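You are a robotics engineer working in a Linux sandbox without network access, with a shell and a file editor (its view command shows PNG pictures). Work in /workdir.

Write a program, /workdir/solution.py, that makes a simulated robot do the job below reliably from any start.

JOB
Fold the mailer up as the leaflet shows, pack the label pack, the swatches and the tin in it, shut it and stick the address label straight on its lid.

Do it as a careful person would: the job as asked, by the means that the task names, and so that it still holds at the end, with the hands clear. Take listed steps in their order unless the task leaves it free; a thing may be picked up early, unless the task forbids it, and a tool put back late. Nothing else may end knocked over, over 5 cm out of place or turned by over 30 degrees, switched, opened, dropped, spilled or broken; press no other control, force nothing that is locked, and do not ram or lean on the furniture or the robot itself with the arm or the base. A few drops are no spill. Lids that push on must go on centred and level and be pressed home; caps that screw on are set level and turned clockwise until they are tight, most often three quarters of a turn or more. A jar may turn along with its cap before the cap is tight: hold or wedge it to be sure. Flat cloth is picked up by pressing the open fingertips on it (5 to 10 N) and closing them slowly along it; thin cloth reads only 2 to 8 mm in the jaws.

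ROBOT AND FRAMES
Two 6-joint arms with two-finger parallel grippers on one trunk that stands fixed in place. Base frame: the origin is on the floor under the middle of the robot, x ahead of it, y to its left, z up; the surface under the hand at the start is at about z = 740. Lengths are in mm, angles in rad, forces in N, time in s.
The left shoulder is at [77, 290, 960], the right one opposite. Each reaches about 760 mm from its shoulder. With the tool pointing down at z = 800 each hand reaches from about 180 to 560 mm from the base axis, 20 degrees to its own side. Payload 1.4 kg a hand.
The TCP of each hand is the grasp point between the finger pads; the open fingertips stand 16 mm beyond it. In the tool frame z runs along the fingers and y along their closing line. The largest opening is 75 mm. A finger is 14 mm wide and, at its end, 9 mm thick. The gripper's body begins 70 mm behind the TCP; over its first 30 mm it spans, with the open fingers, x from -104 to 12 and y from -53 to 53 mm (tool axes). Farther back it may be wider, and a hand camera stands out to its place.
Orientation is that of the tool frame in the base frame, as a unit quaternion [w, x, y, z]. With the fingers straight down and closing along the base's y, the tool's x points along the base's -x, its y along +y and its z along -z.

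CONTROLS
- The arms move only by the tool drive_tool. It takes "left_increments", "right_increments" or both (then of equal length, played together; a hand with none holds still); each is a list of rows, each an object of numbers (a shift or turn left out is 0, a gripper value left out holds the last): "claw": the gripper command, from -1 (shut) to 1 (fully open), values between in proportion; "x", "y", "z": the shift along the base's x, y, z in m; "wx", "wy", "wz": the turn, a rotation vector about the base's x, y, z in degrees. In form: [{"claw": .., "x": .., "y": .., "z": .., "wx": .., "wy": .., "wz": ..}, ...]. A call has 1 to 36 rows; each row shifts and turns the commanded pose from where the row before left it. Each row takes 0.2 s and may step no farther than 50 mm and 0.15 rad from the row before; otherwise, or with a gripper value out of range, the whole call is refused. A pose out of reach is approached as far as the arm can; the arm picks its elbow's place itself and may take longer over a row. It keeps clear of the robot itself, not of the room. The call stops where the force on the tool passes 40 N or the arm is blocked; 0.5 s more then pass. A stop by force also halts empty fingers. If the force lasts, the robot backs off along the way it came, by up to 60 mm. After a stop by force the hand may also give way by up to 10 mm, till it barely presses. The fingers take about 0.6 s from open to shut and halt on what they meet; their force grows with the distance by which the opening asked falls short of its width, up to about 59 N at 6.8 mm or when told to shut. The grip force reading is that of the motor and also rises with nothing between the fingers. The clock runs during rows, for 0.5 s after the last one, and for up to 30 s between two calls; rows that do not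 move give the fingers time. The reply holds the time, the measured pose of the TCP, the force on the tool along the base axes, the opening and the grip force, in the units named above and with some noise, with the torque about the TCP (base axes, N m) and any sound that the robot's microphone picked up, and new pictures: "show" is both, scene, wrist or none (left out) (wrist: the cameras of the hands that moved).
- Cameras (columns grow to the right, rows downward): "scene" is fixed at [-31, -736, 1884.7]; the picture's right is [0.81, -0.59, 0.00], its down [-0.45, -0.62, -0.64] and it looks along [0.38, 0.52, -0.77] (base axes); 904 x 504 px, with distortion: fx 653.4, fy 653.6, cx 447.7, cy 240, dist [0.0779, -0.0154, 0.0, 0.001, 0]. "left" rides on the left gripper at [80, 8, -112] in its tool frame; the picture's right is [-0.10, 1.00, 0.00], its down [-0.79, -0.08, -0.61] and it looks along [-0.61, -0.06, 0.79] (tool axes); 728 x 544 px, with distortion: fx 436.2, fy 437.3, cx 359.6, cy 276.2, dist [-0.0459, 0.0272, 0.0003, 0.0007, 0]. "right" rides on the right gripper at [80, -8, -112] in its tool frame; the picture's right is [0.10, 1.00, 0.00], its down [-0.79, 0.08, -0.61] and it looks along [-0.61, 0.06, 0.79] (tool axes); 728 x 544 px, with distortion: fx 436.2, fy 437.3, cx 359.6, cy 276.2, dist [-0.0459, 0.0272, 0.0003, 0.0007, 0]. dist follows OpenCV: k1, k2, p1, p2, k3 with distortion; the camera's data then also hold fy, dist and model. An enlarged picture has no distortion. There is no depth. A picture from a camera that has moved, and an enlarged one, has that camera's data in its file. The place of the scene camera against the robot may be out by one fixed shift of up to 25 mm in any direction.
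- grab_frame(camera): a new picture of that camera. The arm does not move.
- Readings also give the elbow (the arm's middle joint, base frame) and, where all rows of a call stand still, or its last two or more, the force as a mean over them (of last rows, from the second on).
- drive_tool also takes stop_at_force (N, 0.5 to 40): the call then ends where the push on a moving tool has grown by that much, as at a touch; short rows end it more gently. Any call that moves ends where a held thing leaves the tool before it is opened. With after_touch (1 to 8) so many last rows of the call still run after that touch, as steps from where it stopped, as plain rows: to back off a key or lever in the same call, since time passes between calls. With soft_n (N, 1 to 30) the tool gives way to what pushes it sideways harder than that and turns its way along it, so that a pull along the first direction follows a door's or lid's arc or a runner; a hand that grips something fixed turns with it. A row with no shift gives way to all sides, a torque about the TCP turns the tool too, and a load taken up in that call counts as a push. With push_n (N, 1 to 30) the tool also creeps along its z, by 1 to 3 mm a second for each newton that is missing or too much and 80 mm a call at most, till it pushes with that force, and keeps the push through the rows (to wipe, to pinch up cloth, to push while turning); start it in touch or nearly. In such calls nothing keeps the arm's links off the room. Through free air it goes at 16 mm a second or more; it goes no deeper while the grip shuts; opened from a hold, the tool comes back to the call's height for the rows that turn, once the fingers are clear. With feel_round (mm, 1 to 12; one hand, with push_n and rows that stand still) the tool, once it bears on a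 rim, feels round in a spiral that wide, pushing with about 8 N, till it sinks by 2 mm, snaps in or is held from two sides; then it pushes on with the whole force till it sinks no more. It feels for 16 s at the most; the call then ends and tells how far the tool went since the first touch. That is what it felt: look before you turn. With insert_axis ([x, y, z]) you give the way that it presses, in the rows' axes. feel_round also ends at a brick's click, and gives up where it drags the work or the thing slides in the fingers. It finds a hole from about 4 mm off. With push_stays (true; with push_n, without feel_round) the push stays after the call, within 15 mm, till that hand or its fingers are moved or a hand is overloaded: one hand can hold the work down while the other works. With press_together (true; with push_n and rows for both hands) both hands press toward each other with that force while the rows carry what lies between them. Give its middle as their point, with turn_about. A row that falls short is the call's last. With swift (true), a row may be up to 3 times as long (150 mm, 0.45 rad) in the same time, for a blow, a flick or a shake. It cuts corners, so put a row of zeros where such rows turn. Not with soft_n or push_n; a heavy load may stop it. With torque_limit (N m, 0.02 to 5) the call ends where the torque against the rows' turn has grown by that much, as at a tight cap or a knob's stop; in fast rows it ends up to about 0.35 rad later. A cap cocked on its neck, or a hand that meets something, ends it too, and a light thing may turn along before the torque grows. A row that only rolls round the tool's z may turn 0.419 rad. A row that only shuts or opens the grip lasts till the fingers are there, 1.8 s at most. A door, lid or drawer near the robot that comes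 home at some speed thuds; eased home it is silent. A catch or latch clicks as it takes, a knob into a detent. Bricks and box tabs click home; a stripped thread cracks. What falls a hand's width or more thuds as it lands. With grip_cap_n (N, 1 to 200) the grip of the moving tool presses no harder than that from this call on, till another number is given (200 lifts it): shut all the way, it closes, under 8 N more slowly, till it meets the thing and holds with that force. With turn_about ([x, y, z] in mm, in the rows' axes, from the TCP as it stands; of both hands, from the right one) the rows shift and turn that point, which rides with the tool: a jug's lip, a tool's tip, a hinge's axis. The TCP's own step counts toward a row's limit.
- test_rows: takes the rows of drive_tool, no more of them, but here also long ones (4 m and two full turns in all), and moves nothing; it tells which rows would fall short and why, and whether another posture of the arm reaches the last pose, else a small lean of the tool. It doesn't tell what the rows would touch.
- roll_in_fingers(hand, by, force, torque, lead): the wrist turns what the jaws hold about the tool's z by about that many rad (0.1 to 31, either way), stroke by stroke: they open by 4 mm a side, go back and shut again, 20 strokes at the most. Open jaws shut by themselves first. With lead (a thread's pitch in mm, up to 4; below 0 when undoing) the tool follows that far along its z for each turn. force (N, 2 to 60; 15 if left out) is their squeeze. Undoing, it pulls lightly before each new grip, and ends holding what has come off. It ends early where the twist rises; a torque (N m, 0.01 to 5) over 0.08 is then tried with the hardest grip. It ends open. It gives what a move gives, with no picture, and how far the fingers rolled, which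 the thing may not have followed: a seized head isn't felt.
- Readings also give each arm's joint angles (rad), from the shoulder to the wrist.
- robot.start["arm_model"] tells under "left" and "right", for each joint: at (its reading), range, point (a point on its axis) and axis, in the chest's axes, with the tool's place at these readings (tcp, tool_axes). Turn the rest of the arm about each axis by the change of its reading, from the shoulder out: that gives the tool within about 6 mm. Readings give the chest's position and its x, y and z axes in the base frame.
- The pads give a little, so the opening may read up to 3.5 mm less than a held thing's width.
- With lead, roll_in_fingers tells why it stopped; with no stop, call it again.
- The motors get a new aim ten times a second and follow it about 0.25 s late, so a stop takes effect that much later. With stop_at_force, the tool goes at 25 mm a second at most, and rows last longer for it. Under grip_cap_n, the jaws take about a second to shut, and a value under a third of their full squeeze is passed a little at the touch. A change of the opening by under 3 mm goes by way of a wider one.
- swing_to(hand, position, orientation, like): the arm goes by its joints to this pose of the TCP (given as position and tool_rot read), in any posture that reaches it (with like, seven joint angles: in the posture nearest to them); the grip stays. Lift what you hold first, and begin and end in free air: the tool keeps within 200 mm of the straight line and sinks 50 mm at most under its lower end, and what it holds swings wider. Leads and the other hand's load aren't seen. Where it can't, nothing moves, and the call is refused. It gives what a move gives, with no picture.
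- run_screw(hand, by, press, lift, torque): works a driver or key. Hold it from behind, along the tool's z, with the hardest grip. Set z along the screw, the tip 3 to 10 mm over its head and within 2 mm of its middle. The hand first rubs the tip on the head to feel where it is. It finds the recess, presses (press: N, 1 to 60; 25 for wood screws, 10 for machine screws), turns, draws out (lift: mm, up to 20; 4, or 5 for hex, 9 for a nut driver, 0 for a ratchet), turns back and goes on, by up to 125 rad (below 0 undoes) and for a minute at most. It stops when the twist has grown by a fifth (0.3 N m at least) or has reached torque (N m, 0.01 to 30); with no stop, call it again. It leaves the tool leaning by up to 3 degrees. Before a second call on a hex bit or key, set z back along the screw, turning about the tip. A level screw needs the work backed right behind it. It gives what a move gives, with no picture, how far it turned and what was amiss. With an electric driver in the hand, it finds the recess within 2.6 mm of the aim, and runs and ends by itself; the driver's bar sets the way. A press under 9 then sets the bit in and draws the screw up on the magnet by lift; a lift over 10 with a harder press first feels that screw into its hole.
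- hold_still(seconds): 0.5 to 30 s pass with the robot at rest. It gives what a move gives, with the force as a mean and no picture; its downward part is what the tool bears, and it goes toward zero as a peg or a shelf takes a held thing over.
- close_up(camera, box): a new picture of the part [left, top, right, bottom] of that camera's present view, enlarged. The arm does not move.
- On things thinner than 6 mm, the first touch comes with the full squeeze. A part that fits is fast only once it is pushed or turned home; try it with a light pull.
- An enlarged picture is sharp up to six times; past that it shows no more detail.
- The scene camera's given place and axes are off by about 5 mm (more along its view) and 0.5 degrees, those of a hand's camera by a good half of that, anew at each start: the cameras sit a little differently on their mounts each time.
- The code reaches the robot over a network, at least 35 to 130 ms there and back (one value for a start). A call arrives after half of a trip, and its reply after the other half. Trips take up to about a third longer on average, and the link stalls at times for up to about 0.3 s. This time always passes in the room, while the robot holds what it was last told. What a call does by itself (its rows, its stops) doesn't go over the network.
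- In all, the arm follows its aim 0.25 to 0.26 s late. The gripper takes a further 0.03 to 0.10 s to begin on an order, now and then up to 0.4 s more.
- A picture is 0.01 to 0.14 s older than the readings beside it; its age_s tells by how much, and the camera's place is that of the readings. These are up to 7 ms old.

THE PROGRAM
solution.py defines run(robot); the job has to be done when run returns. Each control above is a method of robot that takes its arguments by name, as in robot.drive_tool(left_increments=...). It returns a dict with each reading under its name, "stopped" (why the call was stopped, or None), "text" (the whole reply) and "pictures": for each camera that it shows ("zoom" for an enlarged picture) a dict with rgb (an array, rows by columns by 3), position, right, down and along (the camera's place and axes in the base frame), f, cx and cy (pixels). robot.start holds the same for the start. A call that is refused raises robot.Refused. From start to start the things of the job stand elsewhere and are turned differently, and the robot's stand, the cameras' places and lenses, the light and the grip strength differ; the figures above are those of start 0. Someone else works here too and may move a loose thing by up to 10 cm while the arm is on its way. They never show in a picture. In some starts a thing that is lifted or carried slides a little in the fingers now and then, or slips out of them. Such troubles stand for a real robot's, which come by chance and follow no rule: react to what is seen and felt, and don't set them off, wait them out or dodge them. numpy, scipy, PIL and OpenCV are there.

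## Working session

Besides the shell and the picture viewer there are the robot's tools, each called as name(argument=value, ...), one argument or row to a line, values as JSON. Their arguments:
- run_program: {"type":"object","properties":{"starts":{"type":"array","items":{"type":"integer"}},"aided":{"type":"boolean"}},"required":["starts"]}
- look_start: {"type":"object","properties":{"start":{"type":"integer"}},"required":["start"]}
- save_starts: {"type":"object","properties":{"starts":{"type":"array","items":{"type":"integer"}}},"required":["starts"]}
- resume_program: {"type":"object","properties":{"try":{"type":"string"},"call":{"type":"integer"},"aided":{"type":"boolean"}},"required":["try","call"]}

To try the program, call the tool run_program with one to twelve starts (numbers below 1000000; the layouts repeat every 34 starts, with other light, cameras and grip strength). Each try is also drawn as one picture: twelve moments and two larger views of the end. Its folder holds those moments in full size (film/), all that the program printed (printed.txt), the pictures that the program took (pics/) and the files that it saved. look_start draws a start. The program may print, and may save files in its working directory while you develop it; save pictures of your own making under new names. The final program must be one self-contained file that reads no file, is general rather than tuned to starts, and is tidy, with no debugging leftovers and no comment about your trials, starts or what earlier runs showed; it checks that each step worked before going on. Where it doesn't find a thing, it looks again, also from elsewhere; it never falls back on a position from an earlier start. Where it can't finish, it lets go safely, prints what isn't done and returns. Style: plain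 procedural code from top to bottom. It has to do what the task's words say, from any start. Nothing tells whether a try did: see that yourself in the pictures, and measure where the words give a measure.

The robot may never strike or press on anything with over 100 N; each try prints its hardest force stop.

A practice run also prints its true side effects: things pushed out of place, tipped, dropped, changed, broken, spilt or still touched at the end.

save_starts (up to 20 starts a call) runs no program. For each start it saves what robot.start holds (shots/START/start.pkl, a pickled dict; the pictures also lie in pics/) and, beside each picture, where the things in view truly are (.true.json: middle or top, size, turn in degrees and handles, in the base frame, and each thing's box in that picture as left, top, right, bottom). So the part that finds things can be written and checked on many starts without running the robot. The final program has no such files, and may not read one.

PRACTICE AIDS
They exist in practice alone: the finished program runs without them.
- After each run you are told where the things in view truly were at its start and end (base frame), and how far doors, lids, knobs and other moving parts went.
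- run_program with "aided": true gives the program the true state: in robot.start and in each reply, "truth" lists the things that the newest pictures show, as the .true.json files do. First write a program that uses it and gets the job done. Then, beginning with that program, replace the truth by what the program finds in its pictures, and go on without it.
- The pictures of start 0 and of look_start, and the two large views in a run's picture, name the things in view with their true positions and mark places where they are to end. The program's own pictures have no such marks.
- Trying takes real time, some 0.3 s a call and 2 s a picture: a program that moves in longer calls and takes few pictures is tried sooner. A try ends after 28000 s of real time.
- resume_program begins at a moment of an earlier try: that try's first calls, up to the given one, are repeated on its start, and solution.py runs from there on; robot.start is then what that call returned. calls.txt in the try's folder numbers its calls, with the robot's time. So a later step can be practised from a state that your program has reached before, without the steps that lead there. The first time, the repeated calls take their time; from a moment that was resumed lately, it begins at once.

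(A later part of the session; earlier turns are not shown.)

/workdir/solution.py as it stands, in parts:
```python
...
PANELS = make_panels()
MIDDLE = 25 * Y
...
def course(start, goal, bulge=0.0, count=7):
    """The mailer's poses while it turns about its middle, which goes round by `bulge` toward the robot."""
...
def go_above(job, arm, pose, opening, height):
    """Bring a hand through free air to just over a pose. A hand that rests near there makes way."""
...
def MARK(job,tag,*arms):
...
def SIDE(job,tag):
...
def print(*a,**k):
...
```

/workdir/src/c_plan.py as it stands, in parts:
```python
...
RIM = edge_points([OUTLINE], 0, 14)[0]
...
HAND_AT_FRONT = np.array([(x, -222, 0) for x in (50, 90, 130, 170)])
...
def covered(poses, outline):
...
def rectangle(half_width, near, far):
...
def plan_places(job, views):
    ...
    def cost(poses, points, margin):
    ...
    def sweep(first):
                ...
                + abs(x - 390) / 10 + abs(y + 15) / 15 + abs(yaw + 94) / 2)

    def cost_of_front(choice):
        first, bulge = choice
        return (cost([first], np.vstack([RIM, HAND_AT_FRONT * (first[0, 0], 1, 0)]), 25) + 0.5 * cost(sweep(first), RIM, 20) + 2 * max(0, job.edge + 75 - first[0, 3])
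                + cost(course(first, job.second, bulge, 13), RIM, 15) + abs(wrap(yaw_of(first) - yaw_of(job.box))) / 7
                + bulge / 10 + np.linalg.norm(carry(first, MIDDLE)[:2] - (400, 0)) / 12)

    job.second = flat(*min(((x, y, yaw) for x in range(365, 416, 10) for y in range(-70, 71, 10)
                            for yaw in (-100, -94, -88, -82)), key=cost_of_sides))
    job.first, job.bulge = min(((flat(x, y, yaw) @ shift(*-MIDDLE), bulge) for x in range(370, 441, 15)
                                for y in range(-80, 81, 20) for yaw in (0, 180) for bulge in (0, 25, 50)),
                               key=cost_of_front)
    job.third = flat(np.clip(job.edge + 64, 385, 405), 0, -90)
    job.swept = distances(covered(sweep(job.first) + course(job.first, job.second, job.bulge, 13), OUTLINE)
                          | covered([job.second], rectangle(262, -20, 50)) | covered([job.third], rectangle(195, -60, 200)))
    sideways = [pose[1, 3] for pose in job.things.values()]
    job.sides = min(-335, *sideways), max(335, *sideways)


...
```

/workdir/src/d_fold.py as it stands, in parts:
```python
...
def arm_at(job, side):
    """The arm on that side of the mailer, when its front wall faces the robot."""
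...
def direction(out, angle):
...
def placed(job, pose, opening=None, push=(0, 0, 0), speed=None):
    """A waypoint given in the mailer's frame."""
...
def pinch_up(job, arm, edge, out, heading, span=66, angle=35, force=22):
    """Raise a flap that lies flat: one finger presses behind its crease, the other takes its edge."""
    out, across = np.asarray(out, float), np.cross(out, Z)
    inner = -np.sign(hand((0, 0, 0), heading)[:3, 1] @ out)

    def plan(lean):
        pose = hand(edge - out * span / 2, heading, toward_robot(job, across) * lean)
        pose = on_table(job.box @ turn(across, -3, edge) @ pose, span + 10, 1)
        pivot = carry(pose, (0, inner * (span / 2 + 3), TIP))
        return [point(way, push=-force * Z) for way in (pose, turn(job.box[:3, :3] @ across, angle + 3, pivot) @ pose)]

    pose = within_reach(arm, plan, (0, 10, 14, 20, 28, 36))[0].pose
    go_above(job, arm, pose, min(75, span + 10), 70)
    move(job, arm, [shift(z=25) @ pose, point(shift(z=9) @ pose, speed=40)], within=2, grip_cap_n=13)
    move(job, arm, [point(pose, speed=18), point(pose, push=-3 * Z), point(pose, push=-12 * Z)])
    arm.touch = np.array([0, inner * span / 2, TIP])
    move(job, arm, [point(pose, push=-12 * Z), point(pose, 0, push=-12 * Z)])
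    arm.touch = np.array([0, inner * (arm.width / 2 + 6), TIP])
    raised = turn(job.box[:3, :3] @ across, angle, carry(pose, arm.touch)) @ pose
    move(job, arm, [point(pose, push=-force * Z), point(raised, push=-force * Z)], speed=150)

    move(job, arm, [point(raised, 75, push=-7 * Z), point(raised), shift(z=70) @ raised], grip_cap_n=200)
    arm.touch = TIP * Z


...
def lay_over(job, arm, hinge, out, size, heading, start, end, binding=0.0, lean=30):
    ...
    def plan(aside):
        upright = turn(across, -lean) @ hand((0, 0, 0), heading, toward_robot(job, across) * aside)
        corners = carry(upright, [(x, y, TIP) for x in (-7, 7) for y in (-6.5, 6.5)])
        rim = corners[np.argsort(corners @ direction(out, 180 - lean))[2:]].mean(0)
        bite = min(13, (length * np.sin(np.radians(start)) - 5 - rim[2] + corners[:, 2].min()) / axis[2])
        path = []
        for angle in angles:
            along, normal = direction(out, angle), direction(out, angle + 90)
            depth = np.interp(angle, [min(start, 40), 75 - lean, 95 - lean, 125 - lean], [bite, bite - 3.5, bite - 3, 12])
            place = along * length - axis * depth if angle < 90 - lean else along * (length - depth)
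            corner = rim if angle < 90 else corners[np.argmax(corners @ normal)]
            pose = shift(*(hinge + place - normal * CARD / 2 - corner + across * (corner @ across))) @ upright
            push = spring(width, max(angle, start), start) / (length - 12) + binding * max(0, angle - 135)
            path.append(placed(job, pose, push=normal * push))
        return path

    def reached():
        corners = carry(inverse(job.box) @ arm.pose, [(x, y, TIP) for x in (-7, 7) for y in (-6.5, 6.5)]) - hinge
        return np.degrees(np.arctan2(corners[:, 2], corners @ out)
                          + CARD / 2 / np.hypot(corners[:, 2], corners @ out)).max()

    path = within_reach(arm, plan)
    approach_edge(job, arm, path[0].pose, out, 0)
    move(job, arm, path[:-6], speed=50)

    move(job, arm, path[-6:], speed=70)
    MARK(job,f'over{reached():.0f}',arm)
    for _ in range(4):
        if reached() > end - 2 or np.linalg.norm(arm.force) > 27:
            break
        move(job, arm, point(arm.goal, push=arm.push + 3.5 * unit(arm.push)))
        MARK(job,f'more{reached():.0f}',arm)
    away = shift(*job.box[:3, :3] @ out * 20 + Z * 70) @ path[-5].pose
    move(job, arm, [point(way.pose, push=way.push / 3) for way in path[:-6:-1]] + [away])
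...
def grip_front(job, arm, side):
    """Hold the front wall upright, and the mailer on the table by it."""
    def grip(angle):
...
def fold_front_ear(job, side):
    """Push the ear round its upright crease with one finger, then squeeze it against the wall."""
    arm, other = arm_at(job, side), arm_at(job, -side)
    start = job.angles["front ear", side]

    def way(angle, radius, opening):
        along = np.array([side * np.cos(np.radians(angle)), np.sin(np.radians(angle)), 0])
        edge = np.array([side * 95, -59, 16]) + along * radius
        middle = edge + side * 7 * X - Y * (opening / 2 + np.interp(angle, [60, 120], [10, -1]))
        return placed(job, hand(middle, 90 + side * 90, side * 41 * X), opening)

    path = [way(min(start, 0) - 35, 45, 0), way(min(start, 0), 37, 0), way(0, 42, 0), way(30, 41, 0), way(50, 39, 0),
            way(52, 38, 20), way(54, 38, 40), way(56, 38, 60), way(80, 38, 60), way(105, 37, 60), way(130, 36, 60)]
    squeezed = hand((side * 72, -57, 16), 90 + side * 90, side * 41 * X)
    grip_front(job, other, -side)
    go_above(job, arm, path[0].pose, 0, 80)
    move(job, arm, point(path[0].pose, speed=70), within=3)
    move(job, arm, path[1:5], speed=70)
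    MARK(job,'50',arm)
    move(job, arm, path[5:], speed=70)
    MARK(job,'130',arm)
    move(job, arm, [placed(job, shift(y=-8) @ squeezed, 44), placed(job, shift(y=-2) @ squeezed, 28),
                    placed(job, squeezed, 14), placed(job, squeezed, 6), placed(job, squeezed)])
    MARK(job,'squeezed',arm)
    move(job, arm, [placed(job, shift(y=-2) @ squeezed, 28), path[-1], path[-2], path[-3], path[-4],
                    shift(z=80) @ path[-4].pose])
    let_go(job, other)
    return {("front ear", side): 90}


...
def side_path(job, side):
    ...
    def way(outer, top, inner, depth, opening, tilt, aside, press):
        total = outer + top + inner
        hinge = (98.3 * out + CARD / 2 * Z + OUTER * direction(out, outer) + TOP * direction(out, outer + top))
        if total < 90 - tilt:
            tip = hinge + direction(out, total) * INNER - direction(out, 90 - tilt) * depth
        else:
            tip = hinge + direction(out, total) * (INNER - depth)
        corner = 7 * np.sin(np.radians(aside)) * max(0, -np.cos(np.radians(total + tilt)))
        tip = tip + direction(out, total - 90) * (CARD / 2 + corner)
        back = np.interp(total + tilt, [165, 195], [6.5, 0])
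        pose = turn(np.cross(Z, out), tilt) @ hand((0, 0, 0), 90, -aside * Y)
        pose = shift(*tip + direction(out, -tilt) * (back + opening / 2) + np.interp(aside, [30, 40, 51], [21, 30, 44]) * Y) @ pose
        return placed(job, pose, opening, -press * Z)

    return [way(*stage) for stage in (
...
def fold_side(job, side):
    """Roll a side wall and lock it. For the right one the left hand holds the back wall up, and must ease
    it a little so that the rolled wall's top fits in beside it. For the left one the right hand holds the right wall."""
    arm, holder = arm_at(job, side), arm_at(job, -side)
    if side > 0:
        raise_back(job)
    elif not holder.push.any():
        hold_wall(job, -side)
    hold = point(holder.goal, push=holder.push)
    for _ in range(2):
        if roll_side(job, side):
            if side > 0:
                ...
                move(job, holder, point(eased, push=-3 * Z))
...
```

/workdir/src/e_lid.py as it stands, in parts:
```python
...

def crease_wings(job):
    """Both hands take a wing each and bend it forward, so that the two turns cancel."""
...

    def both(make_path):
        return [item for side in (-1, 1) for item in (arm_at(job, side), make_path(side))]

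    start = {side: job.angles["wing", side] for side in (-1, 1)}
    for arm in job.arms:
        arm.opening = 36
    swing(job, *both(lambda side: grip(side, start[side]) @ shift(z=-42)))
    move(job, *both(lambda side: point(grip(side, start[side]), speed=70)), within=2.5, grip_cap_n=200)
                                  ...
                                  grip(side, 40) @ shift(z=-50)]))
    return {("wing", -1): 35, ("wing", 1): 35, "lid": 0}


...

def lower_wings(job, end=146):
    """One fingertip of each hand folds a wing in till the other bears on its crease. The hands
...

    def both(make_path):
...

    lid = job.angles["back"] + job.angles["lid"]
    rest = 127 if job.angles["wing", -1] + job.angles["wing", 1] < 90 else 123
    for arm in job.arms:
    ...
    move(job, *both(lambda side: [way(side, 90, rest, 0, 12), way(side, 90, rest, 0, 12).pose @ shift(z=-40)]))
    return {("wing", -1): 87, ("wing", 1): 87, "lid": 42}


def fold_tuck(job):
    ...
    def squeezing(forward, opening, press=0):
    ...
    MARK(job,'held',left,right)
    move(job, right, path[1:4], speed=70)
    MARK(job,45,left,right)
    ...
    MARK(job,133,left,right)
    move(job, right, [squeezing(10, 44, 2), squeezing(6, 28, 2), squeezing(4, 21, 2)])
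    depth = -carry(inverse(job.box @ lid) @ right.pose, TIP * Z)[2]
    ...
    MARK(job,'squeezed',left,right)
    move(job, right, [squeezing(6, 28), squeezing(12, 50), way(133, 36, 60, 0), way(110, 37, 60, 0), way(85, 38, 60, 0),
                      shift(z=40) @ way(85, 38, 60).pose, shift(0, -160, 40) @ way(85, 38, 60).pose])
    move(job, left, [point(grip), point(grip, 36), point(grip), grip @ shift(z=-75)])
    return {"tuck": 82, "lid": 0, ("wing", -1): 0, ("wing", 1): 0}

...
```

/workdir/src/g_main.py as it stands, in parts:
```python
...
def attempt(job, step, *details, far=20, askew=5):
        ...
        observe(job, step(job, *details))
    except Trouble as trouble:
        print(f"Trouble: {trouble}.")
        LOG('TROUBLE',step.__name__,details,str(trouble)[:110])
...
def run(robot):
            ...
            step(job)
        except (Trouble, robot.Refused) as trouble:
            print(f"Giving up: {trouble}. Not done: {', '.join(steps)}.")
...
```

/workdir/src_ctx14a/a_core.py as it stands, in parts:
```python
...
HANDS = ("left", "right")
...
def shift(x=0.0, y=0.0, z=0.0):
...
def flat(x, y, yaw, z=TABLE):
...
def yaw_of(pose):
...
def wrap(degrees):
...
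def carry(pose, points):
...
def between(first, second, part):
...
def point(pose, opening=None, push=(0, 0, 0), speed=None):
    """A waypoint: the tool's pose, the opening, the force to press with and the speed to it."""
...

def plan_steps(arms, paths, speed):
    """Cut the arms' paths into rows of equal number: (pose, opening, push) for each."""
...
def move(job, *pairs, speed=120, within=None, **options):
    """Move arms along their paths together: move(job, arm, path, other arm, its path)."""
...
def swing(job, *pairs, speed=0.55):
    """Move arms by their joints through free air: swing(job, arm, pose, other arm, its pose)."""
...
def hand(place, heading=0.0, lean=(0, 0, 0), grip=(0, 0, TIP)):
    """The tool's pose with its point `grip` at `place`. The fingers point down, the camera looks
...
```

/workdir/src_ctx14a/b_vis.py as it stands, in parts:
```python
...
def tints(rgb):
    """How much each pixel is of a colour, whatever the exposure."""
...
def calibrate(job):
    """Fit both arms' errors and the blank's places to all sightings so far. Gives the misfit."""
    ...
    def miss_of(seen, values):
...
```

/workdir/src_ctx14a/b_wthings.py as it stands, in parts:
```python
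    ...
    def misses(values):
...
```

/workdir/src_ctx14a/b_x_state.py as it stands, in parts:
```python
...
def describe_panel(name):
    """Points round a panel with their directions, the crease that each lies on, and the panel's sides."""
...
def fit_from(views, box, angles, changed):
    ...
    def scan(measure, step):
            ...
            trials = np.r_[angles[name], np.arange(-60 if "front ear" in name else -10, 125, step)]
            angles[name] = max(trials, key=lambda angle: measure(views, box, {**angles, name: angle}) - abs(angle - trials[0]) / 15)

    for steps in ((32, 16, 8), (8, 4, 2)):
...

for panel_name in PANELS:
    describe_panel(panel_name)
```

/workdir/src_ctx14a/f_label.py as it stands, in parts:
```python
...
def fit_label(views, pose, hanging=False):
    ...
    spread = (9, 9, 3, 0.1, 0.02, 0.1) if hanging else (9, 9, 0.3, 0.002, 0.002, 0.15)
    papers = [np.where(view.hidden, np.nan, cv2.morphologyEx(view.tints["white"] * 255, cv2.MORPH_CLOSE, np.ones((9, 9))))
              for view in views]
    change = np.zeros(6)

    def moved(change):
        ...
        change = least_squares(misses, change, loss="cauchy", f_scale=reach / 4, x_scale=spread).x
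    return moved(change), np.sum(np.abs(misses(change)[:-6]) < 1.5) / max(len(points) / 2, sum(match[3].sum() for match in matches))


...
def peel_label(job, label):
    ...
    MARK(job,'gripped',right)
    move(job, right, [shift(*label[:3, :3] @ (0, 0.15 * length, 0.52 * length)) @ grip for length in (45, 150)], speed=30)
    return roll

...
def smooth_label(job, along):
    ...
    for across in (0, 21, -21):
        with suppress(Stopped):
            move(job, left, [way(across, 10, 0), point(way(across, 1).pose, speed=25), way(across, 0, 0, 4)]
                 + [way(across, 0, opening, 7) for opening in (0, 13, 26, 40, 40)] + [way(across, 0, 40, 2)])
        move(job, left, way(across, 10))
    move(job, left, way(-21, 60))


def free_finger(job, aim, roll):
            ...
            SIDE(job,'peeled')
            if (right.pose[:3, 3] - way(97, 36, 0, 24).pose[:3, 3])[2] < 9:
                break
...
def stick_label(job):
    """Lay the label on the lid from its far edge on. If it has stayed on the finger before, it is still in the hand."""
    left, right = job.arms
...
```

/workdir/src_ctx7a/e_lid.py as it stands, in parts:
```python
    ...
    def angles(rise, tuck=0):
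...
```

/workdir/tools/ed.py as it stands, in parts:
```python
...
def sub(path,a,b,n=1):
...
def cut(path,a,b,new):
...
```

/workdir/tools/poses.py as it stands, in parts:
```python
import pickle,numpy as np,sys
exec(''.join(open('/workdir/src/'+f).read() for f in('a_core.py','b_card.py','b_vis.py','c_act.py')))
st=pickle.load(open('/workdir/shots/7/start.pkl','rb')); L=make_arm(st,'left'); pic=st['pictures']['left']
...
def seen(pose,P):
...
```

```bash
cd /workdir; cat mk; cat src/b_vis.py src/b_wthings.py; sed -n 1,63p src/b_x_state.py
```

```text
#!/bin/bash
# ./mk = dev build, ./mk final = the program alone
cd /workdir; python3 - "$1" <<'P'
import sys,glob,re
s=''.join(open(f).read().strip('\n')+'\n\n\n' for f in sorted(glob.glob('src/[a-w]_*.py'))).rstrip()+'\n'
if sys.argv[1]=='final': s=''.join(l for l in s.splitlines(True) if not re.match(r'\s*(LOG|MARK|CHECK|LAB|SIDE)\(',l))
else: s+=open('src/dev.py').read()
open('solution.py','w').write(s)
P
# ---------------------------------------------------------------- pictures

CUBE = np.array([(x, y, z) for x in (-0.5, 0.5) for y in (-0.5, 0.5) for z in (-0.5, 0.5)])


def camera_pose(picture):
    axes = np.array([picture["right"], picture["down"], picture["along"]]).T
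    return frame(Rotation.from_matrix(axes).as_matrix(), picture["position"])


def project(picture, camera, points):
    local = (points - camera[:3, 3]) @ camera[:3, :3]
    depth = np.maximum(local[..., 2], 1e-3)
    x, y = np.clip(local[..., 0] / depth, -3, 3), np.clip(local[..., 1] / depth, -3, 3)
    if "dist" in picture:
        k1, k2, p1, p2, k3 = picture["dist"]
        r = np.minimum(x * x + y * y, 1.5)
        gain = 1 + k1 * r + k2 * r ** 2 + k3 * r ** 3
        x, y = (x * gain + 2 * p1 * x * y + p2 * (r + 2 * x * x),
                y * gain + p1 * (r + 2 * y * y) + 2 * p2 * x * y)
    return np.stack([picture["f"] * x + picture["cx"],
                     picture.get("fy", picture["f"]) * y + picture["cy"]], -1)


def sample(image, pixels, outside=np.nan):
    pixels = pixels.astype(np.float32)
    return cv2.remap(image, pixels[..., 0], pixels[..., 1], cv2.INTER_LINEAR,
                     borderMode=cv2.BORDER_CONSTANT, borderValue=(outside,) * 3)


def yellowness(rgb):
    rgb = rgb.astype(np.float32)
    return np.minimum(rgb[..., 0], rgb[..., 1] * 1.15) - rgb[..., 2]


def gripper_blocks(opening):
    """Convex blocks that hold the fingers and the plate that carries them, in the tool's frame."""
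    finger = [(7, 16, 3), (-7, 16, 3), (7, -12, 8.5), (-32, -12, 8.5), (7, -35, 15), (-52, -35, 15)]
    root = [(7, -35, 15), (-52, -35, 15), (7, -64, 23), (-104, -55, 23), (-104, -64, 23)]
    blocks = [np.array([(x, side * (opening / 2 + t), z) for x, z, thick in part for t in (0, thick)])
              for side in (-1, 1) for part in (finger, root)]
    half = max(47, opening / 2 + 23)
    return blocks + [np.array([(x, y, z) for x in (-104, 10) for y in (-half, half) for z in (-58, -90)])]


def paint_hull(mask, pixels):
    cv2.fillConvexPoly(mask, cv2.convexHull(np.round(pixels).astype(np.int32)), 1)


def grown(mask, margin):
    return cv2.dilate(mask.astype(np.uint8), np.ones((2 * margin + 1,) * 2, np.uint8)) > 0


def arms_in_picture(job, picture, camera):
    """The part of a hand's picture that the grippers and the arms may cover."""
    mask = np.zeros(picture["rgb"].shape[:2], np.uint8)
    for arm in job.arms:
        joints = chain(arm, arm.joints)[2]
        wrist, lens, roll = carry(arm.pose, [(-44, 0, -167), (82, 0, -120), (-44, 0, -110)])
        links = [(joints[1], joints[2], 55), (joints[2], joints[3], 55), (joints[3], wrist, 55),
                 (wrist, wrist, 90), (wrist, roll, 38), (roll, lens, 24)]
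        for first, second, radius in links if np.linalg.norm(lens - camera[:3, 3]) > 30 else []:
            for place in np.linspace(first, second, 9):
                ball = place + radius * 1.15 * np.vstack([np.eye(3), -np.eye(3), CUBE * 1.15])
                if carry(inverse(camera), ball)[:, 2].min() > 5:
                    paint_hull(mask, project(picture, camera, ball))
        for block in gripper_blocks(arm.width):
            if carry(inverse(camera) @ arm.pose, block)[:, 2].max() > 5:
                paint_hull(mask, project(picture, camera, carry(arm.pose, block)))
    return grown(mask, 7)


def lens_of(arm, error=None):
    error = arm.error if error is None else error
    return frame(rotation(error[12:15]), error[15:18]) @ arm.lens


def camera_of(view):
    return true_pose(view.arm, view.joints, view.lag) @ lens_of(view.arm)


def hand_view(job, arm):
    picture = job.robot.grab_frame(camera=arm.name)["pictures"][arm.name]
    arm.joints = solve(arm, camera_pose(picture) @ inverse(arm.lens), arm.joints)[0]
    arm.pose = true_pose(arm, arm.joints, arm.lag)
    view = SimpleNamespace(picture=picture, arm=arm, joints=arm.joints, lag=arm.lag, tints=tints(picture["rgb"]))
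    view.camera = camera_of(view)
    view.hidden = arms_in_picture(job, picture, view.camera)
    return view


def look(job, *arms):
    """Views from these hands, once they have come to rest."""
    take_readings(job, job.robot.hold_still(seconds=0.8))
    return [hand_view(job, arm) for arm in arms]


def tints(rgb):
    """How much each pixel is of a colour, whatever the exposure."""
    red, green, blue = cv2.GaussianBlur(rgb.astype(np.float32), (0, 0), 0.7).transpose(2, 0, 1)
    warm = (np.minimum(red, 1.15 * green) - blue) / (red + 25)
    warm = np.maximum(warm, np.minimum(0.6, warm * np.interp(green, [245, 254], [1, 4]))).astype(np.float32)
    return {"warm": warm, "orange": (red - green) / (red + 25),
            "blue": (blue - green) / (blue + 25), "green": (green - np.maximum(red, blue)) / (green + 25),
            "peach": (red - green) / (np.abs(red - blue) + 12) * (red > blue + 20),
            "white": np.minimum(np.minimum(red, green), blue) / 255}


def floor_plan(step):
    """Points of the table's plane in front of the robot; rows run along x and columns along y."""
    x, y = np.meshgrid(np.arange(0, 900, step), np.arange(-700, 700, step), indexing="ij")
    return np.stack([x, y, np.full(x.shape, TABLE)], -1)


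def plan_cell(points, step):
    return np.round((np.asarray(points)[..., 1::-1] + (700, 0)) / step).astype(np.int32)


def from_above(view, image, step):
    """An image of a view laid on the table's plane, with NaN where the view doesn't show the plane."""
    rays = floor_plan(step) - view.camera[:3, 3]
    image = np.where(view.hidden, np.nan, image).astype(np.float32)
    result = sample(image, project(view.picture, view.camera, floor_plan(step)))
    length = np.linalg.norm(rays, axis=-1)
    result[(rays @ view.camera[:3, 2] < 0.6 * length) | (rays[..., 2] > -0.3 * length)] = np.nan
    return result


# ---------------------------------------------------------------- the blank

# Half of the outline. The mailer's x runs along its long side, its y toward the lid.
HALF_OUTLINE = [
    (0, -110.8), (5, -112.2), (9, -116.2), (11, -121.6), (95, -121.6), (95, -119.8), (124.6, -117.5),
    (149.3, -103.7), (149.3, -66), (145.4, -62.2), (95.5, -62.2), (95.5, -59), (98.3, -59), (103, -60.2),
    (161.3, -60.2), (161.3, -56), (168, -55.8), (228.2, -53), (228.2, -42), (231, -40), (231, -22),
    (228.2, -20), (228.2, 20), (231, 22), (231, 40), (228.2, 42), (228.2, 53), (168, 55.8), (161.3, 56),
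    (161.3, 60.2), (103, 60.2), (98.3, 59), (95.5, 59), (95.5, 62.2), (145.4, 62.2), (149.3, 66),
    (149.3, 103.7), (124.6, 117.5), (95, 119.8), (95, 121.8), (87.3, 121.8), (87.3, 124.6), (95, 125.6),
    (104, 129.6), (114, 136.7), (122, 146.2), (132, 159.3), (140.4, 172.6), (140.4, 210.6), (87.3, 229.4),
    (87.3, 236.2), (82.2, 236.2), (82.2, 271.3), (80.5, 278.3), (75.5, 286.3), (68, 290.8), (60, 292.6)]
OUTLINE = np.array(HALF_OUTLINE + [(-x, y) for x, y in HALF_OUTLINE[:0:-1]], float)
SLOTS = [np.array([(x - 2.3, y - 12.3), (x - 2.3, y + 12.3), (x + 2.3, y + 12.3), (x + 2.3, y - 12.3)])
         for x in (-91.3, 91.3) for y in (-30.9, 30.9)]


def edge_points(polygons, height, step=4):
    points, directions = [], []
    for polygon in polygons:
        for a, b in zip(polygon, np.roll(polygon, -1, 0)):
            length = np.linalg.norm(b - a)
            if length > 7:
                for t in np.linspace(2.5 / length, 1 - 2.5 / length, max(1, int(length / step))):
                    points.append([*(a + (b - a) * t), height])
                    directions.append([*((b - a) / length), 0])
    return np.array(points), np.array(directions)


BLANK_EDGE = edge_points([OUTLINE] + SLOTS, CARD)


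def find_edges(view, score, camera, points, directions, reach, least=25):
    """For model points on an edge, the nearby place in the picture where the score drops across it."""
    pixels = project(view.picture, camera, points)
    along = project(view.picture, camera, points + directions * 0.5) - pixels
    along /= np.linalg.norm(along, axis=1)[:, None] + 1e-9
    normals = np.c_[-along[:, 1], along[:, 0]]
    offsets = np.arange(-reach - 1, reach + 1.01, 0.5)
    values = sample(score, pixels[:, None] + normals[:, None] * offsets[None, :, None])
    drops, offsets = np.nan_to_num(values[:, :-4] - values[:, 4:]), offsets[2:-2]
    best = np.argmax(np.minimum(drops, 1.8 * least) * (1 - 0.5 * np.abs(offsets) / reach) + drops * 0.05, 1)
    weights = (np.abs(offsets - offsets[best][:, None]) <= 2.1) * np.maximum(drops, 0) ** 2
    found = pixels + normals * ((weights * offsets).sum(1) / (weights.sum(1) + 1e-9))[:, None]
    visible = np.isfinite(values[:, values.shape[1] // 2])
    return found, normals, visible & (drops[np.arange(len(best)), best] > least), visible


def card_score(view):
    score = cv2.GaussianBlur(yellowness(view.picture["rgb"]), (0, 0), 0.7)
    score[view.hidden] = np.nan
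    return score


def see_blank(view, blank, reaches=(40, 30, 20, 12, 8, 5, 3, 3)):
    """Fit the flat blank's outline in one picture. Gives the camera's pose in the blank's frame,
    the weight of that fit, and the share of the outline in view that was found."""
    points, directions = BLANK_EDGE
    score, camera = card_score(view), inverse(blank) @ view.camera
    sizes = np.array([0.1] * 3 + [1e-4] * 3)

    def nudged(change):
        return camera @ frame(rotation(change[3:]), change[:3])

    for reach in reaches:
        found, normals, good, visible = find_edges(view, score, camera, points, directions, reach)
        if good.sum() < 40:
            return camera, np.zeros((6, 6)), 0.0
        for _ in range(3):
            pixels = project(view.picture, camera, points[good])
            miss = ((found[good] - pixels) * normals[good]).sum(1)
            slope = np.stack([((project(view.picture, nudged(change), points[good]) - pixels)
                               * normals[good]).sum(1) for change in np.diag(sizes)], 1) / sizes
            trust = 1 / (1 + (5 * miss / reach) ** 2)
            weight = slope.T @ (slope * trust[:, None])
            damping = np.diag([1e-2] * 3 + [1e3] * 3) * reach
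            camera = nudged(np.linalg.solve(weight + damping, slope.T @ (trust * miss)))
    return camera, weight, (np.abs(miss) < 1).sum() / visible.sum()


def note_blank(job, view):
    """Keep a hand's view of the blank for the calibration."""
    camera, weight, share = see_blank(view, job.box)
    if share < 0.5:
        return False
    spread = np.linalg.inv(weight + 1e-6 * np.eye(6)) + np.diag([0.5] * 3 + [0.002] * 3) ** 2
    job.sightings.append(SimpleNamespace(arm=view.arm, joints=view.joints, lag=view.lag, camera=camera,
                                         root=np.linalg.cholesky(np.linalg.inv(spread)).T,
                                         placing=len(job.placings) - 1))
    return True


def search_blank(views, step=6):
    """Where the blank's shape best covers the card that these views show."""
    plans = np.array([from_above(view, np.sign(view.tints["warm"] - 0.22), step) for view in views])
    plan = np.nansum(plans, 0) / np.maximum(np.isfinite(plans).sum(0), 1)
    plan = np.pad(plan.astype(np.float32), 50)
    found = []
    for yaw in range(0, 360, 3):
        shape = np.zeros((101, 101), np.float32)
        corners = carry(turn(Z, yaw), np.c_[OUTLINE, np.zeros(len(OUTLINE))])[:, 1::-1] / step + 50
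        cv2.fillPoly(shape, [np.round(corners * 16).astype(np.int32)], 1, shift=4)
        _, cover, _, (column, row) = cv2.minMaxLoc(cv2.matchTemplate(plan, shape, cv2.TM_CCORR))
        found.append((cover, *floor_plan(step)[row, column, :2], yaw))
    return flat(*max(found)[1:])


def learn_arms(job, views):
    """Find the blank in these views and fit the arms' errors to them."""
    job.sightings, job.placings = [], []
    for arm in job.arms:
        fits = [(view, search_blank([view])) for view in views
                if view.arm is arm and (view.tints["warm"] > 0.22).mean() > 0.04 and view.camera[2, 3] > 1000]
        fits = [(see_blank(view, blank), view, blank) for view, blank in fits]
        if not fits:
            return False
        _, view, job.box = max(fits, key=lambda fit: fit[0][2] * np.sqrt(fit[0][1][0, 0]))
        job.placings = job.placings or [np.array([*job.box[:2, 3], yaw_of(job.box)])]
        if not note_blank(job, view):
            return False
    for _ in range(3):
        misfit = calibrate(job)
        job.sightings = []
        for view in views:
            view.camera = camera_of(view)
            note_blank(job, view)
    misfit = calibrate(job)
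    for view in views:
        view.camera = camera_of(view)
    return misfit < 2.5 and all(sum(seen.arm is arm for seen in job.sightings) >= 5 for arm in job.arms)


def calibrate(job):
    """Fit both arms' errors and the blank's places to all sightings so far. Gives the misfit."""
    count = 2 * len(ERROR_SPREAD)

    def miss_of(seen, values):
        error = values[:count].reshape(2, -1)[HANDS.index(seen.arm.name)] * ERROR_SPREAD
        model = true_pose(seen.arm, seen.joints, seen.lag, error) @ lens_of(seen.arm, error)
        gap = inverse(flat(*values[count:].reshape(-1, 3)[seen.placing]) @ seen.camera) @ model
        return seen.root @ np.r_[gap[:3, 3], rotation_vector(gap[:3, :3])]

    values = np.r_[np.ravel([arm.error / ERROR_SPREAD for arm in job.arms]), np.ravel(job.placings)]
    for _ in range(3):
        weight = np.diag(np.r_[np.ones(count), np.full(len(values) - count, 1e-4)])
        pull, misses = np.r_[-values[:count], np.zeros(len(values) - count)], []
        for seen in job.sightings:
            own = np.r_[HANDS.index(seen.arm.name) * count // 2 + np.arange(count // 2),
                        count + 3 * seen.placing + np.arange(3)]
            miss = miss_of(seen, values)
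            slope = np.stack([miss_of(seen, values + nudge) - miss for nudge in np.eye(len(values))[own] / 100], 1) * 100
            misses.append(np.sqrt(np.mean(miss ** 2)))
            trust = min(1, 3 / misses[-1])
            weight[np.ix_(own, own)] += trust * slope.T @ slope
            pull[own] -= trust * slope.T @ miss
        values = values + np.linalg.solve(weight, pull)
    job.placings = list(values[count:].reshape(-1, 3))
    job.box = flat(*job.placings[-1])
    for arm, error in zip(job.arms, values[:count].reshape(2, -1)):
        arm.error = error * ERROR_SPREAD
        arm.pose = true_pose(arm, arm.joints, arm.lag)
        arm.goal = true_pose(arm, arm.aim, arm.lag)
    return np.median(misses)
# ---------------------------------------------------------------- the loose things

LABEL_SIZE = (60.0, 105.0, 0.0)
LABEL_HEIGHT = 815.0
RING = np.array([(np.cos(angle), np.sin(angle)) for angle in np.radians(np.arange(0, 360, 10))])
THINGS = {
    "label pack": SimpleNamespace(
        corners=(CUBE + Z / 2) * (80, 45, 16), width=45, height=TABLE,
        levels=[("warm", 0.25), ("orange", 0.12)] + [("peach", level) for level in (0.14, 0.2, 0.26, 0.32, 0.38, 0.45)]),
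    "swatches": SimpleNamespace(
        corners=(CUBE + Z / 2) * (75, 42, 17), width=42, height=TABLE,
        levels=[("blue", level) for level in (-0.1, 0.08, 0.2, 0.32)]),
    "tin": SimpleNamespace(
        corners=np.array([(*spoke * 24.5, z) for spoke in RING for z in (0, 17)]), width=49, height=TABLE,
        levels=[("green", 0.05), ("green", 0.12)]),
    "address label": SimpleNamespace(
        corners=CUBE * LABEL_SIZE, width=0, height=LABEL_HEIGHT,
        levels=[("white", level) for level in (0.45, 0.55, 0.65, 0.75, 0.85, 0.93)])}


def point_on_plane(view, pixel, height):
    picture, camera = view.picture, view.camera
    ray = camera[:3, :3] @ [(pixel[0] - picture["cx"]) / picture["f"], (pixel[1] - picture["cy"]) / picture["f"], 1]
    return camera[:3, 3] + ray * (height - camera[2, 3]) / min(ray[2], -0.05)


def patches(view, levels, hidden):
    """The rims of the patches of a colour, and which of their points lie in plain view."""
    cut_off = grown(np.pad(hidden[1:-1, 1:-1], 1, constant_values=True), 3)
    for tint, level in levels:
        mask = ((view.tints[tint] > level) & ~hidden).astype(np.uint8)
        if tint == "white":
            mask = cv2.morphologyEx(mask, cv2.MORPH_CLOSE, np.ones((5, 5), np.uint8))
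            mask = cv2.morphologyEx(mask, cv2.MORPH_OPEN, cv2.getStructuringElement(cv2.MORPH_ELLIPSE, (9, 9)))
        for rim in cv2.findContours(mask, cv2.RETR_EXTERNAL, cv2.CHAIN_APPROX_NONE)[0]:
            if len(rim) > 70:
                yield rim[:, 0], ~cut_off[rim[:, 0, 1], rim[:, 0, 0]]


def fit_thing(view, corners, height, rim, plain):
    """Fit a convex thing that lies level to a patch. Gives its pose and a measure of doubt in mm."""
    middle = point_on_plane(view, rim.mean(0), height + corners[:, 2].mean())
    scale = np.linalg.norm(middle - view.camera[:3, 3]) / view.picture["f"]
    usable = plain[np.argmax(rim @ RING.T, 0)]
    extents = (rim @ RING.T).max(0) + 0.5

    def outline(values):
        return project(view.picture, view.camera, carry(flat(*values, height), corners))

    def misses(values):
        return ((outline(values) @ RING.T).max(0) - extents)[usable] * scale

    areas = [cv2.contourArea(cv2.convexHull(points.astype(np.float32))) for points in (rim, outline([*middle[:2], 0]))]
    if usable.mean() < 0.6 or not 0.55 < areas[0] / areas[1] < 1.5:
        return None, np.inf
    guess = min(([*middle[:2], yaw] for yaw in range(0, 180, 15)), key=lambda values: np.abs(misses(values)).sum())
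    fit = least_squares(misses, guess, loss="soft_l1", max_nfev=15)
    return flat(*fit.x, height), np.sqrt(np.mean(fit.fun ** 2)) + 4 * (1 - usable.mean()) + scale


def mailer_in_picture(job, view):
    mask = np.zeros(view.hidden.shape, np.uint8)
    for name, panel in PANELS.items():
        corners = np.array([(x, y, z) for x, y in panel.outline for z in (0, CARD)])
        paint_hull(mask, project(view.picture, view.camera, carry(job.box @ panel_pose(name, job.angles), corners)))
    return grown(mask, 3)


def find_thing(job, views, name, near=(450, 0), within=650, on_mailer=False, doubt=4.5):
    """The pose of a loose thing beside the mailer or on it, or None."""
    thing, found = THINGS[name], [(doubt, None)]
    height = thing.height + CARD * on_mailer
    for view in views:
        hidden = view.hidden if on_mailer else view.hidden | mailer_in_picture(job, view)
        for rim, plain in patches(view, thing.levels, hidden):
            place = point_on_plane(view, rim.mean(0), height)
            if np.linalg.norm(place[:2] - np.asarray(near)[:2]) < within and place[0] < 790:
                found.append(fit_thing(view, thing.corners, height, rim, plain)[::-1])
    return min(found, key=lambda fit: fit[0])[1]


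# ---------------------------------------------------------------- the room on the table

STEP = 4


def map_table(job, views):
    """Which cells of the floor plan show the table's colour or the card, and where its front edge is."""
    blank = np.zeros(floor_plan(STEP).shape[:2], np.uint8)
    cv2.fillPoly(blank, [plan_cell(carry(job.box, np.c_[OUTLINE, np.zeros(len(OUTLINE))]), STEP)], 1)
    around = grown(blank, 12) & ~grown(blank, 3)
    votes, floor = np.zeros((2, *blank.shape)), np.zeros((2, *blank.shape))
    for arm in job.arms:
        own = [view for view in views if view.arm is arm]
        colours = np.array([[from_above(view, view.tints[tint], STEP) for tint in ("orange", "blue")] for view in own])
        usual = np.nanmedian(colours[:, :, around], axis=(0, 2))
        change = colours - usual[:, None, None]
        votes += [(np.linalg.norm(change, axis=1) < 0.07).sum(0), np.isfinite(change[:, 0]).sum(0)]
        floor += [(change[:, 1] > 0.15).sum(0), np.isfinite(change[:, 0]).sum(0)]
    table = cv2.medianBlur(((votes[0] > 0.3 * votes[1]) | grown(blank, 2)).astype(np.uint8), 5)
    middle = slice(*plan_cell([(0, -300), (0, 300)], STEP)[:, 0])
    rows = floor[0, :, middle].sum(1) - votes[0, :, middle].sum(1)
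    return table, max(150, STEP * int(np.argmax(np.cumsum(rows[:450 // STEP])) + 1))


# ---------------------------------------------------------------- how the mailer stands

FOLDS = list(PANELS)[1:]


def describe_panel(name):
    """Points round a panel with their directions, the crease that each lies on, and the panel's sides."""
    panel = PANELS[name]
    panel.rim, panel.along = edge_points([panel.outline], CARD / 2, 5)
    panel.joins = np.full(len(panel.rim), -1)
    for number, fold in enumerate(FOLDS):
        other = PANELS[fold]
        if name in (fold, other.parent):
            panel.joins[np.abs(panel.rim @ other.out - other.crease) < 0.1] = number
    hull = cv2.convexHull(panel.outline.astype(np.float32))[:, 0]
    outward = (np.roll(hull, -1, 0) - hull)[:, ::-1] * (1, -1)
    panel.sides = np.c_[outward, -(outward * hull).sum(1)].T


def panel_poses(box, angles):
    poses = {"base": box}
    for name in FOLDS:
        poses[name] = poses[PANELS[name].parent] @ fold_of(name, angles[name])
    return poses


def silhouette(view, poses, shrink=1):
    mask = np.zeros(np.array(view.hidden.shape) // shrink, np.uint8)
    corners = [carry(poses[name], np.insert(panel.outline, 2, CARD / 2, 1)) for name, panel in PANELS.items()]
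    pixels = np.round((project(view.picture, view.camera, np.vstack(corners)) + 0.5) * 16 / shrink - 8).astype(np.int32)
    for polygon in np.split(pixels, np.cumsum([len(own) for own in corners])[:-1]):
        cv2.fillPoly(mask, [polygon], 1, shift=4)
    return mask


def overlap(views, box, angles):
    """The area of card in the pictures that the mailer would cover, less the other area that it would."""
    poses = panel_poses(box, angles)
    return sum(np.vdot(silhouette(view, poses, 4), view.card) for view in views)


def edges_in_sight(view, poses, angles):
    """The points on the panels' rims that a camera sees, their directions and their panels' numbers."""
    eye, parts = view.camera[:3, 3], []
    sharp = np.array([abs(angles[name]) > 40 for name in FOLDS] + [True])
    for number, (name, panel) in enumerate(PANELS.items()):
        facing = np.sign(carry(inverse(poses[name]), eye)[2])
        shown = sharp[panel.joins]
        points = panel.rim + facing * CARD / 2 * Z + np.cross(panel.along, Z) * (panel.joins >= 0)[:, None]
        parts.append((carry(poses[name], points[shown]), facing * panel.along[shown] @ poses[name][:3, :3].T,
                      np.full(shown.sum(), number)))
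    points, directions, owners = (np.concatenate(part) for part in zip(*parts))
    free = carry(inverse(view.camera), points)[:, 2] > 30
    for number, (name, panel) in enumerate(PANELS.items()):
        start, ends = (carry(inverse(poses[name]), places) - CARD / 2 * Z for places in (eye, points))
        hits = start + (ends - start) * (start[2] / (start[2] - ends[:, 2] + 1e-9))[:, None]
        free &= ~((start[2] * ends[:, 2] < 0) & (owners != number)
                  & (hits[:, :2] @ panel.sides[:2] + panel.sides[2] < 0).all(1))
    return points[free], directions[free], owners[free]
```

```bash
cd /workdir; cat > /tmp/e3.py <<'E'
exec(open('/workdir/tools/ed.py').read())
import re
# one helper for both hands
s=open('e_lid.py').read()
s=s.replace('''    def both(make_path):
        return [item for side in (-1, 1) for item in (arm_at(job, side), make_path(side))]

''','').replace('*both(lambda','*both(job, lambda')
s=s.replace('''def crease_wings(job):''','''def both(job, make_path):
    """Each hand with the path for its side of the mailer."""
    return [item for side in (-1, 1) for item in (arm_at(job, side), make_path(side))]


def crease_wings(job):''')
open('e_lid.py','w').write(s)
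cut('e_lid.py','''    move(job, *both(job, lambda side: [grip(side, 58)''','''    return {("wing", -1): 35''','''    move(job, *both(job, lambda side: [grip(side, 58), grip(side, 40), point(grip(side, 40), 36),
                                       point(grip(side, 40)), grip(side, 40) @ shift(z=-50)]))
''')
cut('e_lid.py','''    lid = job.angles["back"] + job.angles["lid"]
    rest =''','''    return {("wing", -1): 87''','''    start, lid = {side: job.angles["wing", side] for side in (-1, 1)}, job.angles["back"] + job.angles["lid"]
    rest = 127 if start[-1] + start[1] < 90 else 123
    for arm in job.arms:
        arm.opening = 27
    swing(job, *both(job, lambda side: shift(*job.box[:3, 0] * side * 40) @ way(side, start[side], lid, 0, 12).pose))
    move(job, *both(job, lambda side: way(side, start[side], lid, 0, 12)), within=2.5)
    move(job, *both(job, lambda side: [way(side, wing, lid) for wing in np.linspace(start[side], 93, 5)[1:]]), speed=60)
    MARK(job,'in',*job.arms)
    move(job, *both(job, lambda side: [way(side, 94, lid, 3), way(side, 94, lid, 7)]), speed=60)
    MARK(job,'clamp',*job.arms)
    for angle in np.linspace(lid, 146, 5)[1:]:
        move(job, *both(job, lambda side: way(side, 94, angle, 7)), speed=60)
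        MARK(job,round(angle),*job.arms)
    move(job, *both(job, lambda side: [way(side, 94, rest, 7), way(side, 94, rest, 3)]), speed=50)
    move(job, *both(job, lambda side: way(side, 91, rest, 0, 5)), speed=8)
    move(job, *both(job, lambda side: [way(side, 90, rest, 0, 12), way(side, 90, rest, 0, 12).pose @ shift(z=-40)]))
''')
sub('e_lid.py','def lower_wings(job, end=146):','def lower_wings(job):')
cut('e_lid.py','''    move(job, right, path[1:4], speed=70)''','''    move(job, right, [squeezing(10''','''    for stretch in (path[1:4], path[4:5], path[5:]):
        move(job, right, stretch, speed=70)
        MARK(job,'stretch',left,right)
''')
sub('e_lid.py','''    move(job, right, [squeezing(6, 28), squeezing(12, 50), way(133, 36, 60, 0), way(110, 37, 60, 0), way(85, 38, 60, 0),
                      shift(z=40) @ way(85, 38, 60).pose, shift(0, -160, 40) @ way(85, 38, 60).pose])
''','''    away = way(85, 38, 60, 0)
    move(job, right, [squeezing(6, 28), squeezing(12, 50), way(133, 36, 60, 0), way(110, 37, 60, 0), away,
                      shift(z=40) @ away.pose, shift(0, -160, 40) @ away.pose])
''')
sub('e_lid.py','''    move(job, *both(job, lambda side: [way(side, between(job.box, goal, part), 0, 3.5) for part in (0.5, 1)]), speed=70)
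''','''    places = [between(job.box, goal, 0.5), goal]
    move(job, *both(job, lambda side: [way(side, place, 0, 3.5) for place in places]), speed=70)
''')
# folding
sub('d_fold.py','''    move(job, arm, path[:-6], speed=50)

''','''    move(job, arm, path[:-6], speed=50)
''')
sub('d_fold.py','''push=-force * Z)], speed=150)

''','''push=-force * Z)], speed=150)
''')
cut('d_fold.py','''    path = [way(min(start, 0) - 35''','''    move(job, arm, [placed(job, shift(y=-8)''','''    beside = way(min(start, 0) - 35, 45, 0).pose
    pushing = [way(min(start, 0), 37, 0), way(0, 42, 0), way(30, 41, 0), way(50, 39, 0)]
    straddling = [way(52, 38, 20), way(54, 38, 40), way(56, 38, 60), way(80, 38, 60), way(105, 37, 60),
                  way(130, 36, 60)]
    squeezed = hand((side * 72, -57, 16), 90 + side * 90, side * 41 * X)
    grip_front(job, other, -side)
    go_above(job, arm, beside, 0, 80)
    move(job, arm, point(beside, speed=70), within=3)
    move(job, arm, pushing, speed=70)
    move(job, arm, straddling, speed=70)
    MARK(job,'130',arm)
''')
sub('d_fold.py','''[placed(job, shift(y=-2) @ squeezed, 28), path[-1], path[-2], path[-3], path[-4],
                    shift(z=80) @ path[-4].pose])''','''[placed(job, shift(y=-2) @ squeezed, 28), *straddling[:1:-1], shift(z=80) @ straddling[2].pose])''')
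sub('d_fold.py','''            depth = np.interp(angle, [min(start, 40), 75 - lean, 95 - lean, 125 - lean], [bite, bite - 3.5, bite - 3, 12])
''','''            depth = np.interp(angle, [min(start, 40), 75 - lean, 95 - lean, 125 - lean],
                              [bite, bite - 3.5, bite - 3, 12])
''')
sub('d_fold.py','''        pose = shift(*tip + direction(out, -tilt) * (back + opening / 2) + np.interp(aside, [30, 40, 51], [21, 30, 44]) * Y) @ pose
        return placed(job, pose, opening, -press * Z)
''','''        middle = tip + direction(out, -tilt) * (back + opening / 2) + np.interp(aside, [30, 40, 51], [21, 30, 44]) * Y
        return placed(job, shift(*middle) @ pose, opening, -press * Z)
''')
sub('d_fold.py','''    """Roll a side wall and lock it. For the right one the left hand holds the back wall up, and must ease
    it a little so that the rolled wall's top fits in beside it. For the left one the right hand holds the right wall."""''','''    """Roll a side wall and lock it. For the right one the left hand holds the back wall up, and eases it
    a little so that the rolled wall's top fits in beside it. For the left one the right hand holds the right wall."""''')
# label
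cut('f_label.py','''        with suppress(Stopped):
            move(job, right, [way(32''','''            if (right.pose''','''        with suppress(Stopped):
            for stretch in ([(32, 18, 7, 0, force / 2), (40, 18, 5, 1, force)], [(60, 18, 4, 3, force)],
                            [(80, 18, 2, 5, force), (97, 18, 0, 6, force)]):
                move(job, right, [way(*stage) for stage in stretch], speed=80)
            move(job, right, [way(97, 12 + back, 0.1 * back, back, force + 1) for back in (6, 12, 18, 24)], speed=20)
            SIDE(job,'peeled')
''')
sub('f_label.py','''    papers = [np.where(view.hidden, np.nan, cv2.morphologyEx(view.tints["white"] * 255, cv2.MORPH_CLOSE, np.ones((9, 9))))
              for view in views]
''','''    papers = [np.where(view.hidden, np.nan,
                       cv2.morphologyEx(view.tints["white"] * 255, cv2.MORPH_CLOSE, np.ones((9, 9)))) for view in views]
''')
sub('f_label.py','''    return moved(change), np.sum(np.abs(misses(change)[:-6]) < 1.5) / max(len(points) / 2, sum(match[3].sum() for match in matches))
''','''    in_sight = sum(visible.sum() for *_, visible in matches)
    return moved(change), np.sum(np.abs(misses(change)[:-6]) < 1.5) / max(len(points) / 2, in_sight)
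''')
sub('f_label.py','''    move(job, right, [shift(*label[:3, :3] @ (0, 0.15 * length, 0.52 * length)) @ grip for length in (45, 150)], speed=30)
''','''    upward = label[:3, :3] @ (0, 0.15, 0.52)
    move(job, right, [shift(*upward * length) @ grip for length in (45, 150)], speed=30)
''')
sub('f_label.py','''    """Lay the label on the lid from its far edge on. If it has stayed on the finger before, it is still in the hand."""''','''    """Lay the label on the lid from its far edge on. A label that has clung to the finger is still in the hand."""''')
# plan
cut('c_plan.py','''        return (cost([first], np.vstack''','''    job.second = flat''','''        knocks = (cost([first], np.vstack([RIM, HAND_AT_FRONT * (first[0, 0], 1, 0)]), 25)
                  + 0.5 * cost(sweep(first), RIM, 20) + cost(course(first, job.second, bulge, 13), RIM, 15))
        return (knocks + 2 * max(0, job.edge + 75 - first[0, 3]) + abs(wrap(yaw_of(first) - yaw_of(job.box))) / 7
                + bulge / 10 + np.linalg.norm(carry(first, MIDDLE)[:2] - (400, 0)) / 12)

''')
sub('c_plan.py','''                          | covered([job.second], rectangle(262, -20, 50)) | covered([job.third], rectangle(195, -60, 200)))
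''','''                          | covered([job.second], rectangle(262, -20, 50))
                          | covered([job.third], rectangle(195, -60, 200)))
''')
# calibration: one place of the blank
sub('b_vis.py','''                                         root=np.linalg.cholesky(np.linalg.inv(spread)).T,
                                         placing=len(job.placings) - 1))''','''                                         root=np.linalg.cholesky(np.linalg.inv(spread)).T))''')
sub('b_vis.py','''    job.sightings, job.placings = [], []''','''    job.sightings = []''')
sub('b_vis.py','''        job.placings = job.placings or [np.array([*job.box[:2, 3], yaw_of(job.box)])]
''','')
sub('b_vis.py','''        misfit = calibrate(job)
        job.sightings = []''','''        calibrate(job)
        job.sightings = []''')
sub('b_vis.py',"""the blank's places to all sightings so far""","""the blank's place to the sightings""")
sub('b_vis.py','''flat(*values[count:].reshape(-1, 3)[seen.placing])''','''flat(*values[count:])''')
sub('b_vis.py','''for arm in job.arms]), np.ravel(job.placings)]''','''for arm in job.arms]), job.box[:2, 3], yaw_of(job.box)]''')
sub('b_vis.py','''np.full(len(values) - count, 1e-4)''','''np.full(3, 1e-4)''')
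sub('b_vis.py','''np.zeros(len(values) - count)]''','''np.zeros(3)]''')
cut('b_vis.py','''            own = np.r_[HANDS.index''','''            misses.append(np.sqrt''','''            own = np.r_[HANDS.index(seen.arm.name) * count // 2 + np.arange(count // 2), count + np.arange(3)]
            miss = miss_of(seen, values)
            slope = 100 * np.stack([miss_of(seen, values + nudge) - miss for nudge in np.eye(count + 3)[own] / 100], 1)
''')
sub('b_vis.py','''    job.placings = list(values[count:].reshape(-1, 3))
    job.box = flat(*job.placings[-1])
''','''    job.box = flat(*values[count:])
''')
sub('b_wthings.py','''        levels=[("warm", 0.25), ("orange", 0.12)] + [("peach", level) for level in (0.14, 0.2, 0.26, 0.32, 0.38, 0.45)]),''','''        levels=[("warm", 0.25), ("orange", 0.12)]
        + [("peach", level) for level in (0.14, 0.2, 0.26, 0.32, 0.38, 0.45)]),''')
sub('b_x_state.py','''            angles[name] = max(trials, key=lambda angle: measure(views, box, {**angles, name: angle}) - abs(angle - trials[0]) / 15)
''','''            scores = np.array([measure(views, box, {**angles, name: angle}) for angle in trials])
            angles[name] = trials[np.argmax(scores - np.abs(trials - trials[0]) / 15)]
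''')
sub('b_x_state.py','''

for panel_name in PANELS:
    describe_panel(panel_name)
''','')
sub('b_x_state.py','''def panel_poses(box''','''for panel_name in PANELS:
    describe_panel(panel_name)


def panel_poses(box''')
sub('g_main.py','''    except Trouble as trouble:
        print(f"Trouble''','''    except (Trouble, job.robot.Refused) as trouble:
        print(f"Trouble''')
sub('g_main.py','except (Trouble, robot.Refused) as','except (Trouble, ValueError, robot.Refused) as')
sub('a_core.py','''def plan_steps(''','''def plan_steps(''')
E
cd src && python3 /tmp/e3.py; cd ..; ./mk final; awk 'length>120{print FILENAME":"FNR": "length}' solution.py; python3 -m pyflakes solution.py 2>&1 | head; wc solution.py; ./mk
```

```text
python3.13: No module named pyflakes
  2226  13781 107229 solution.py
```

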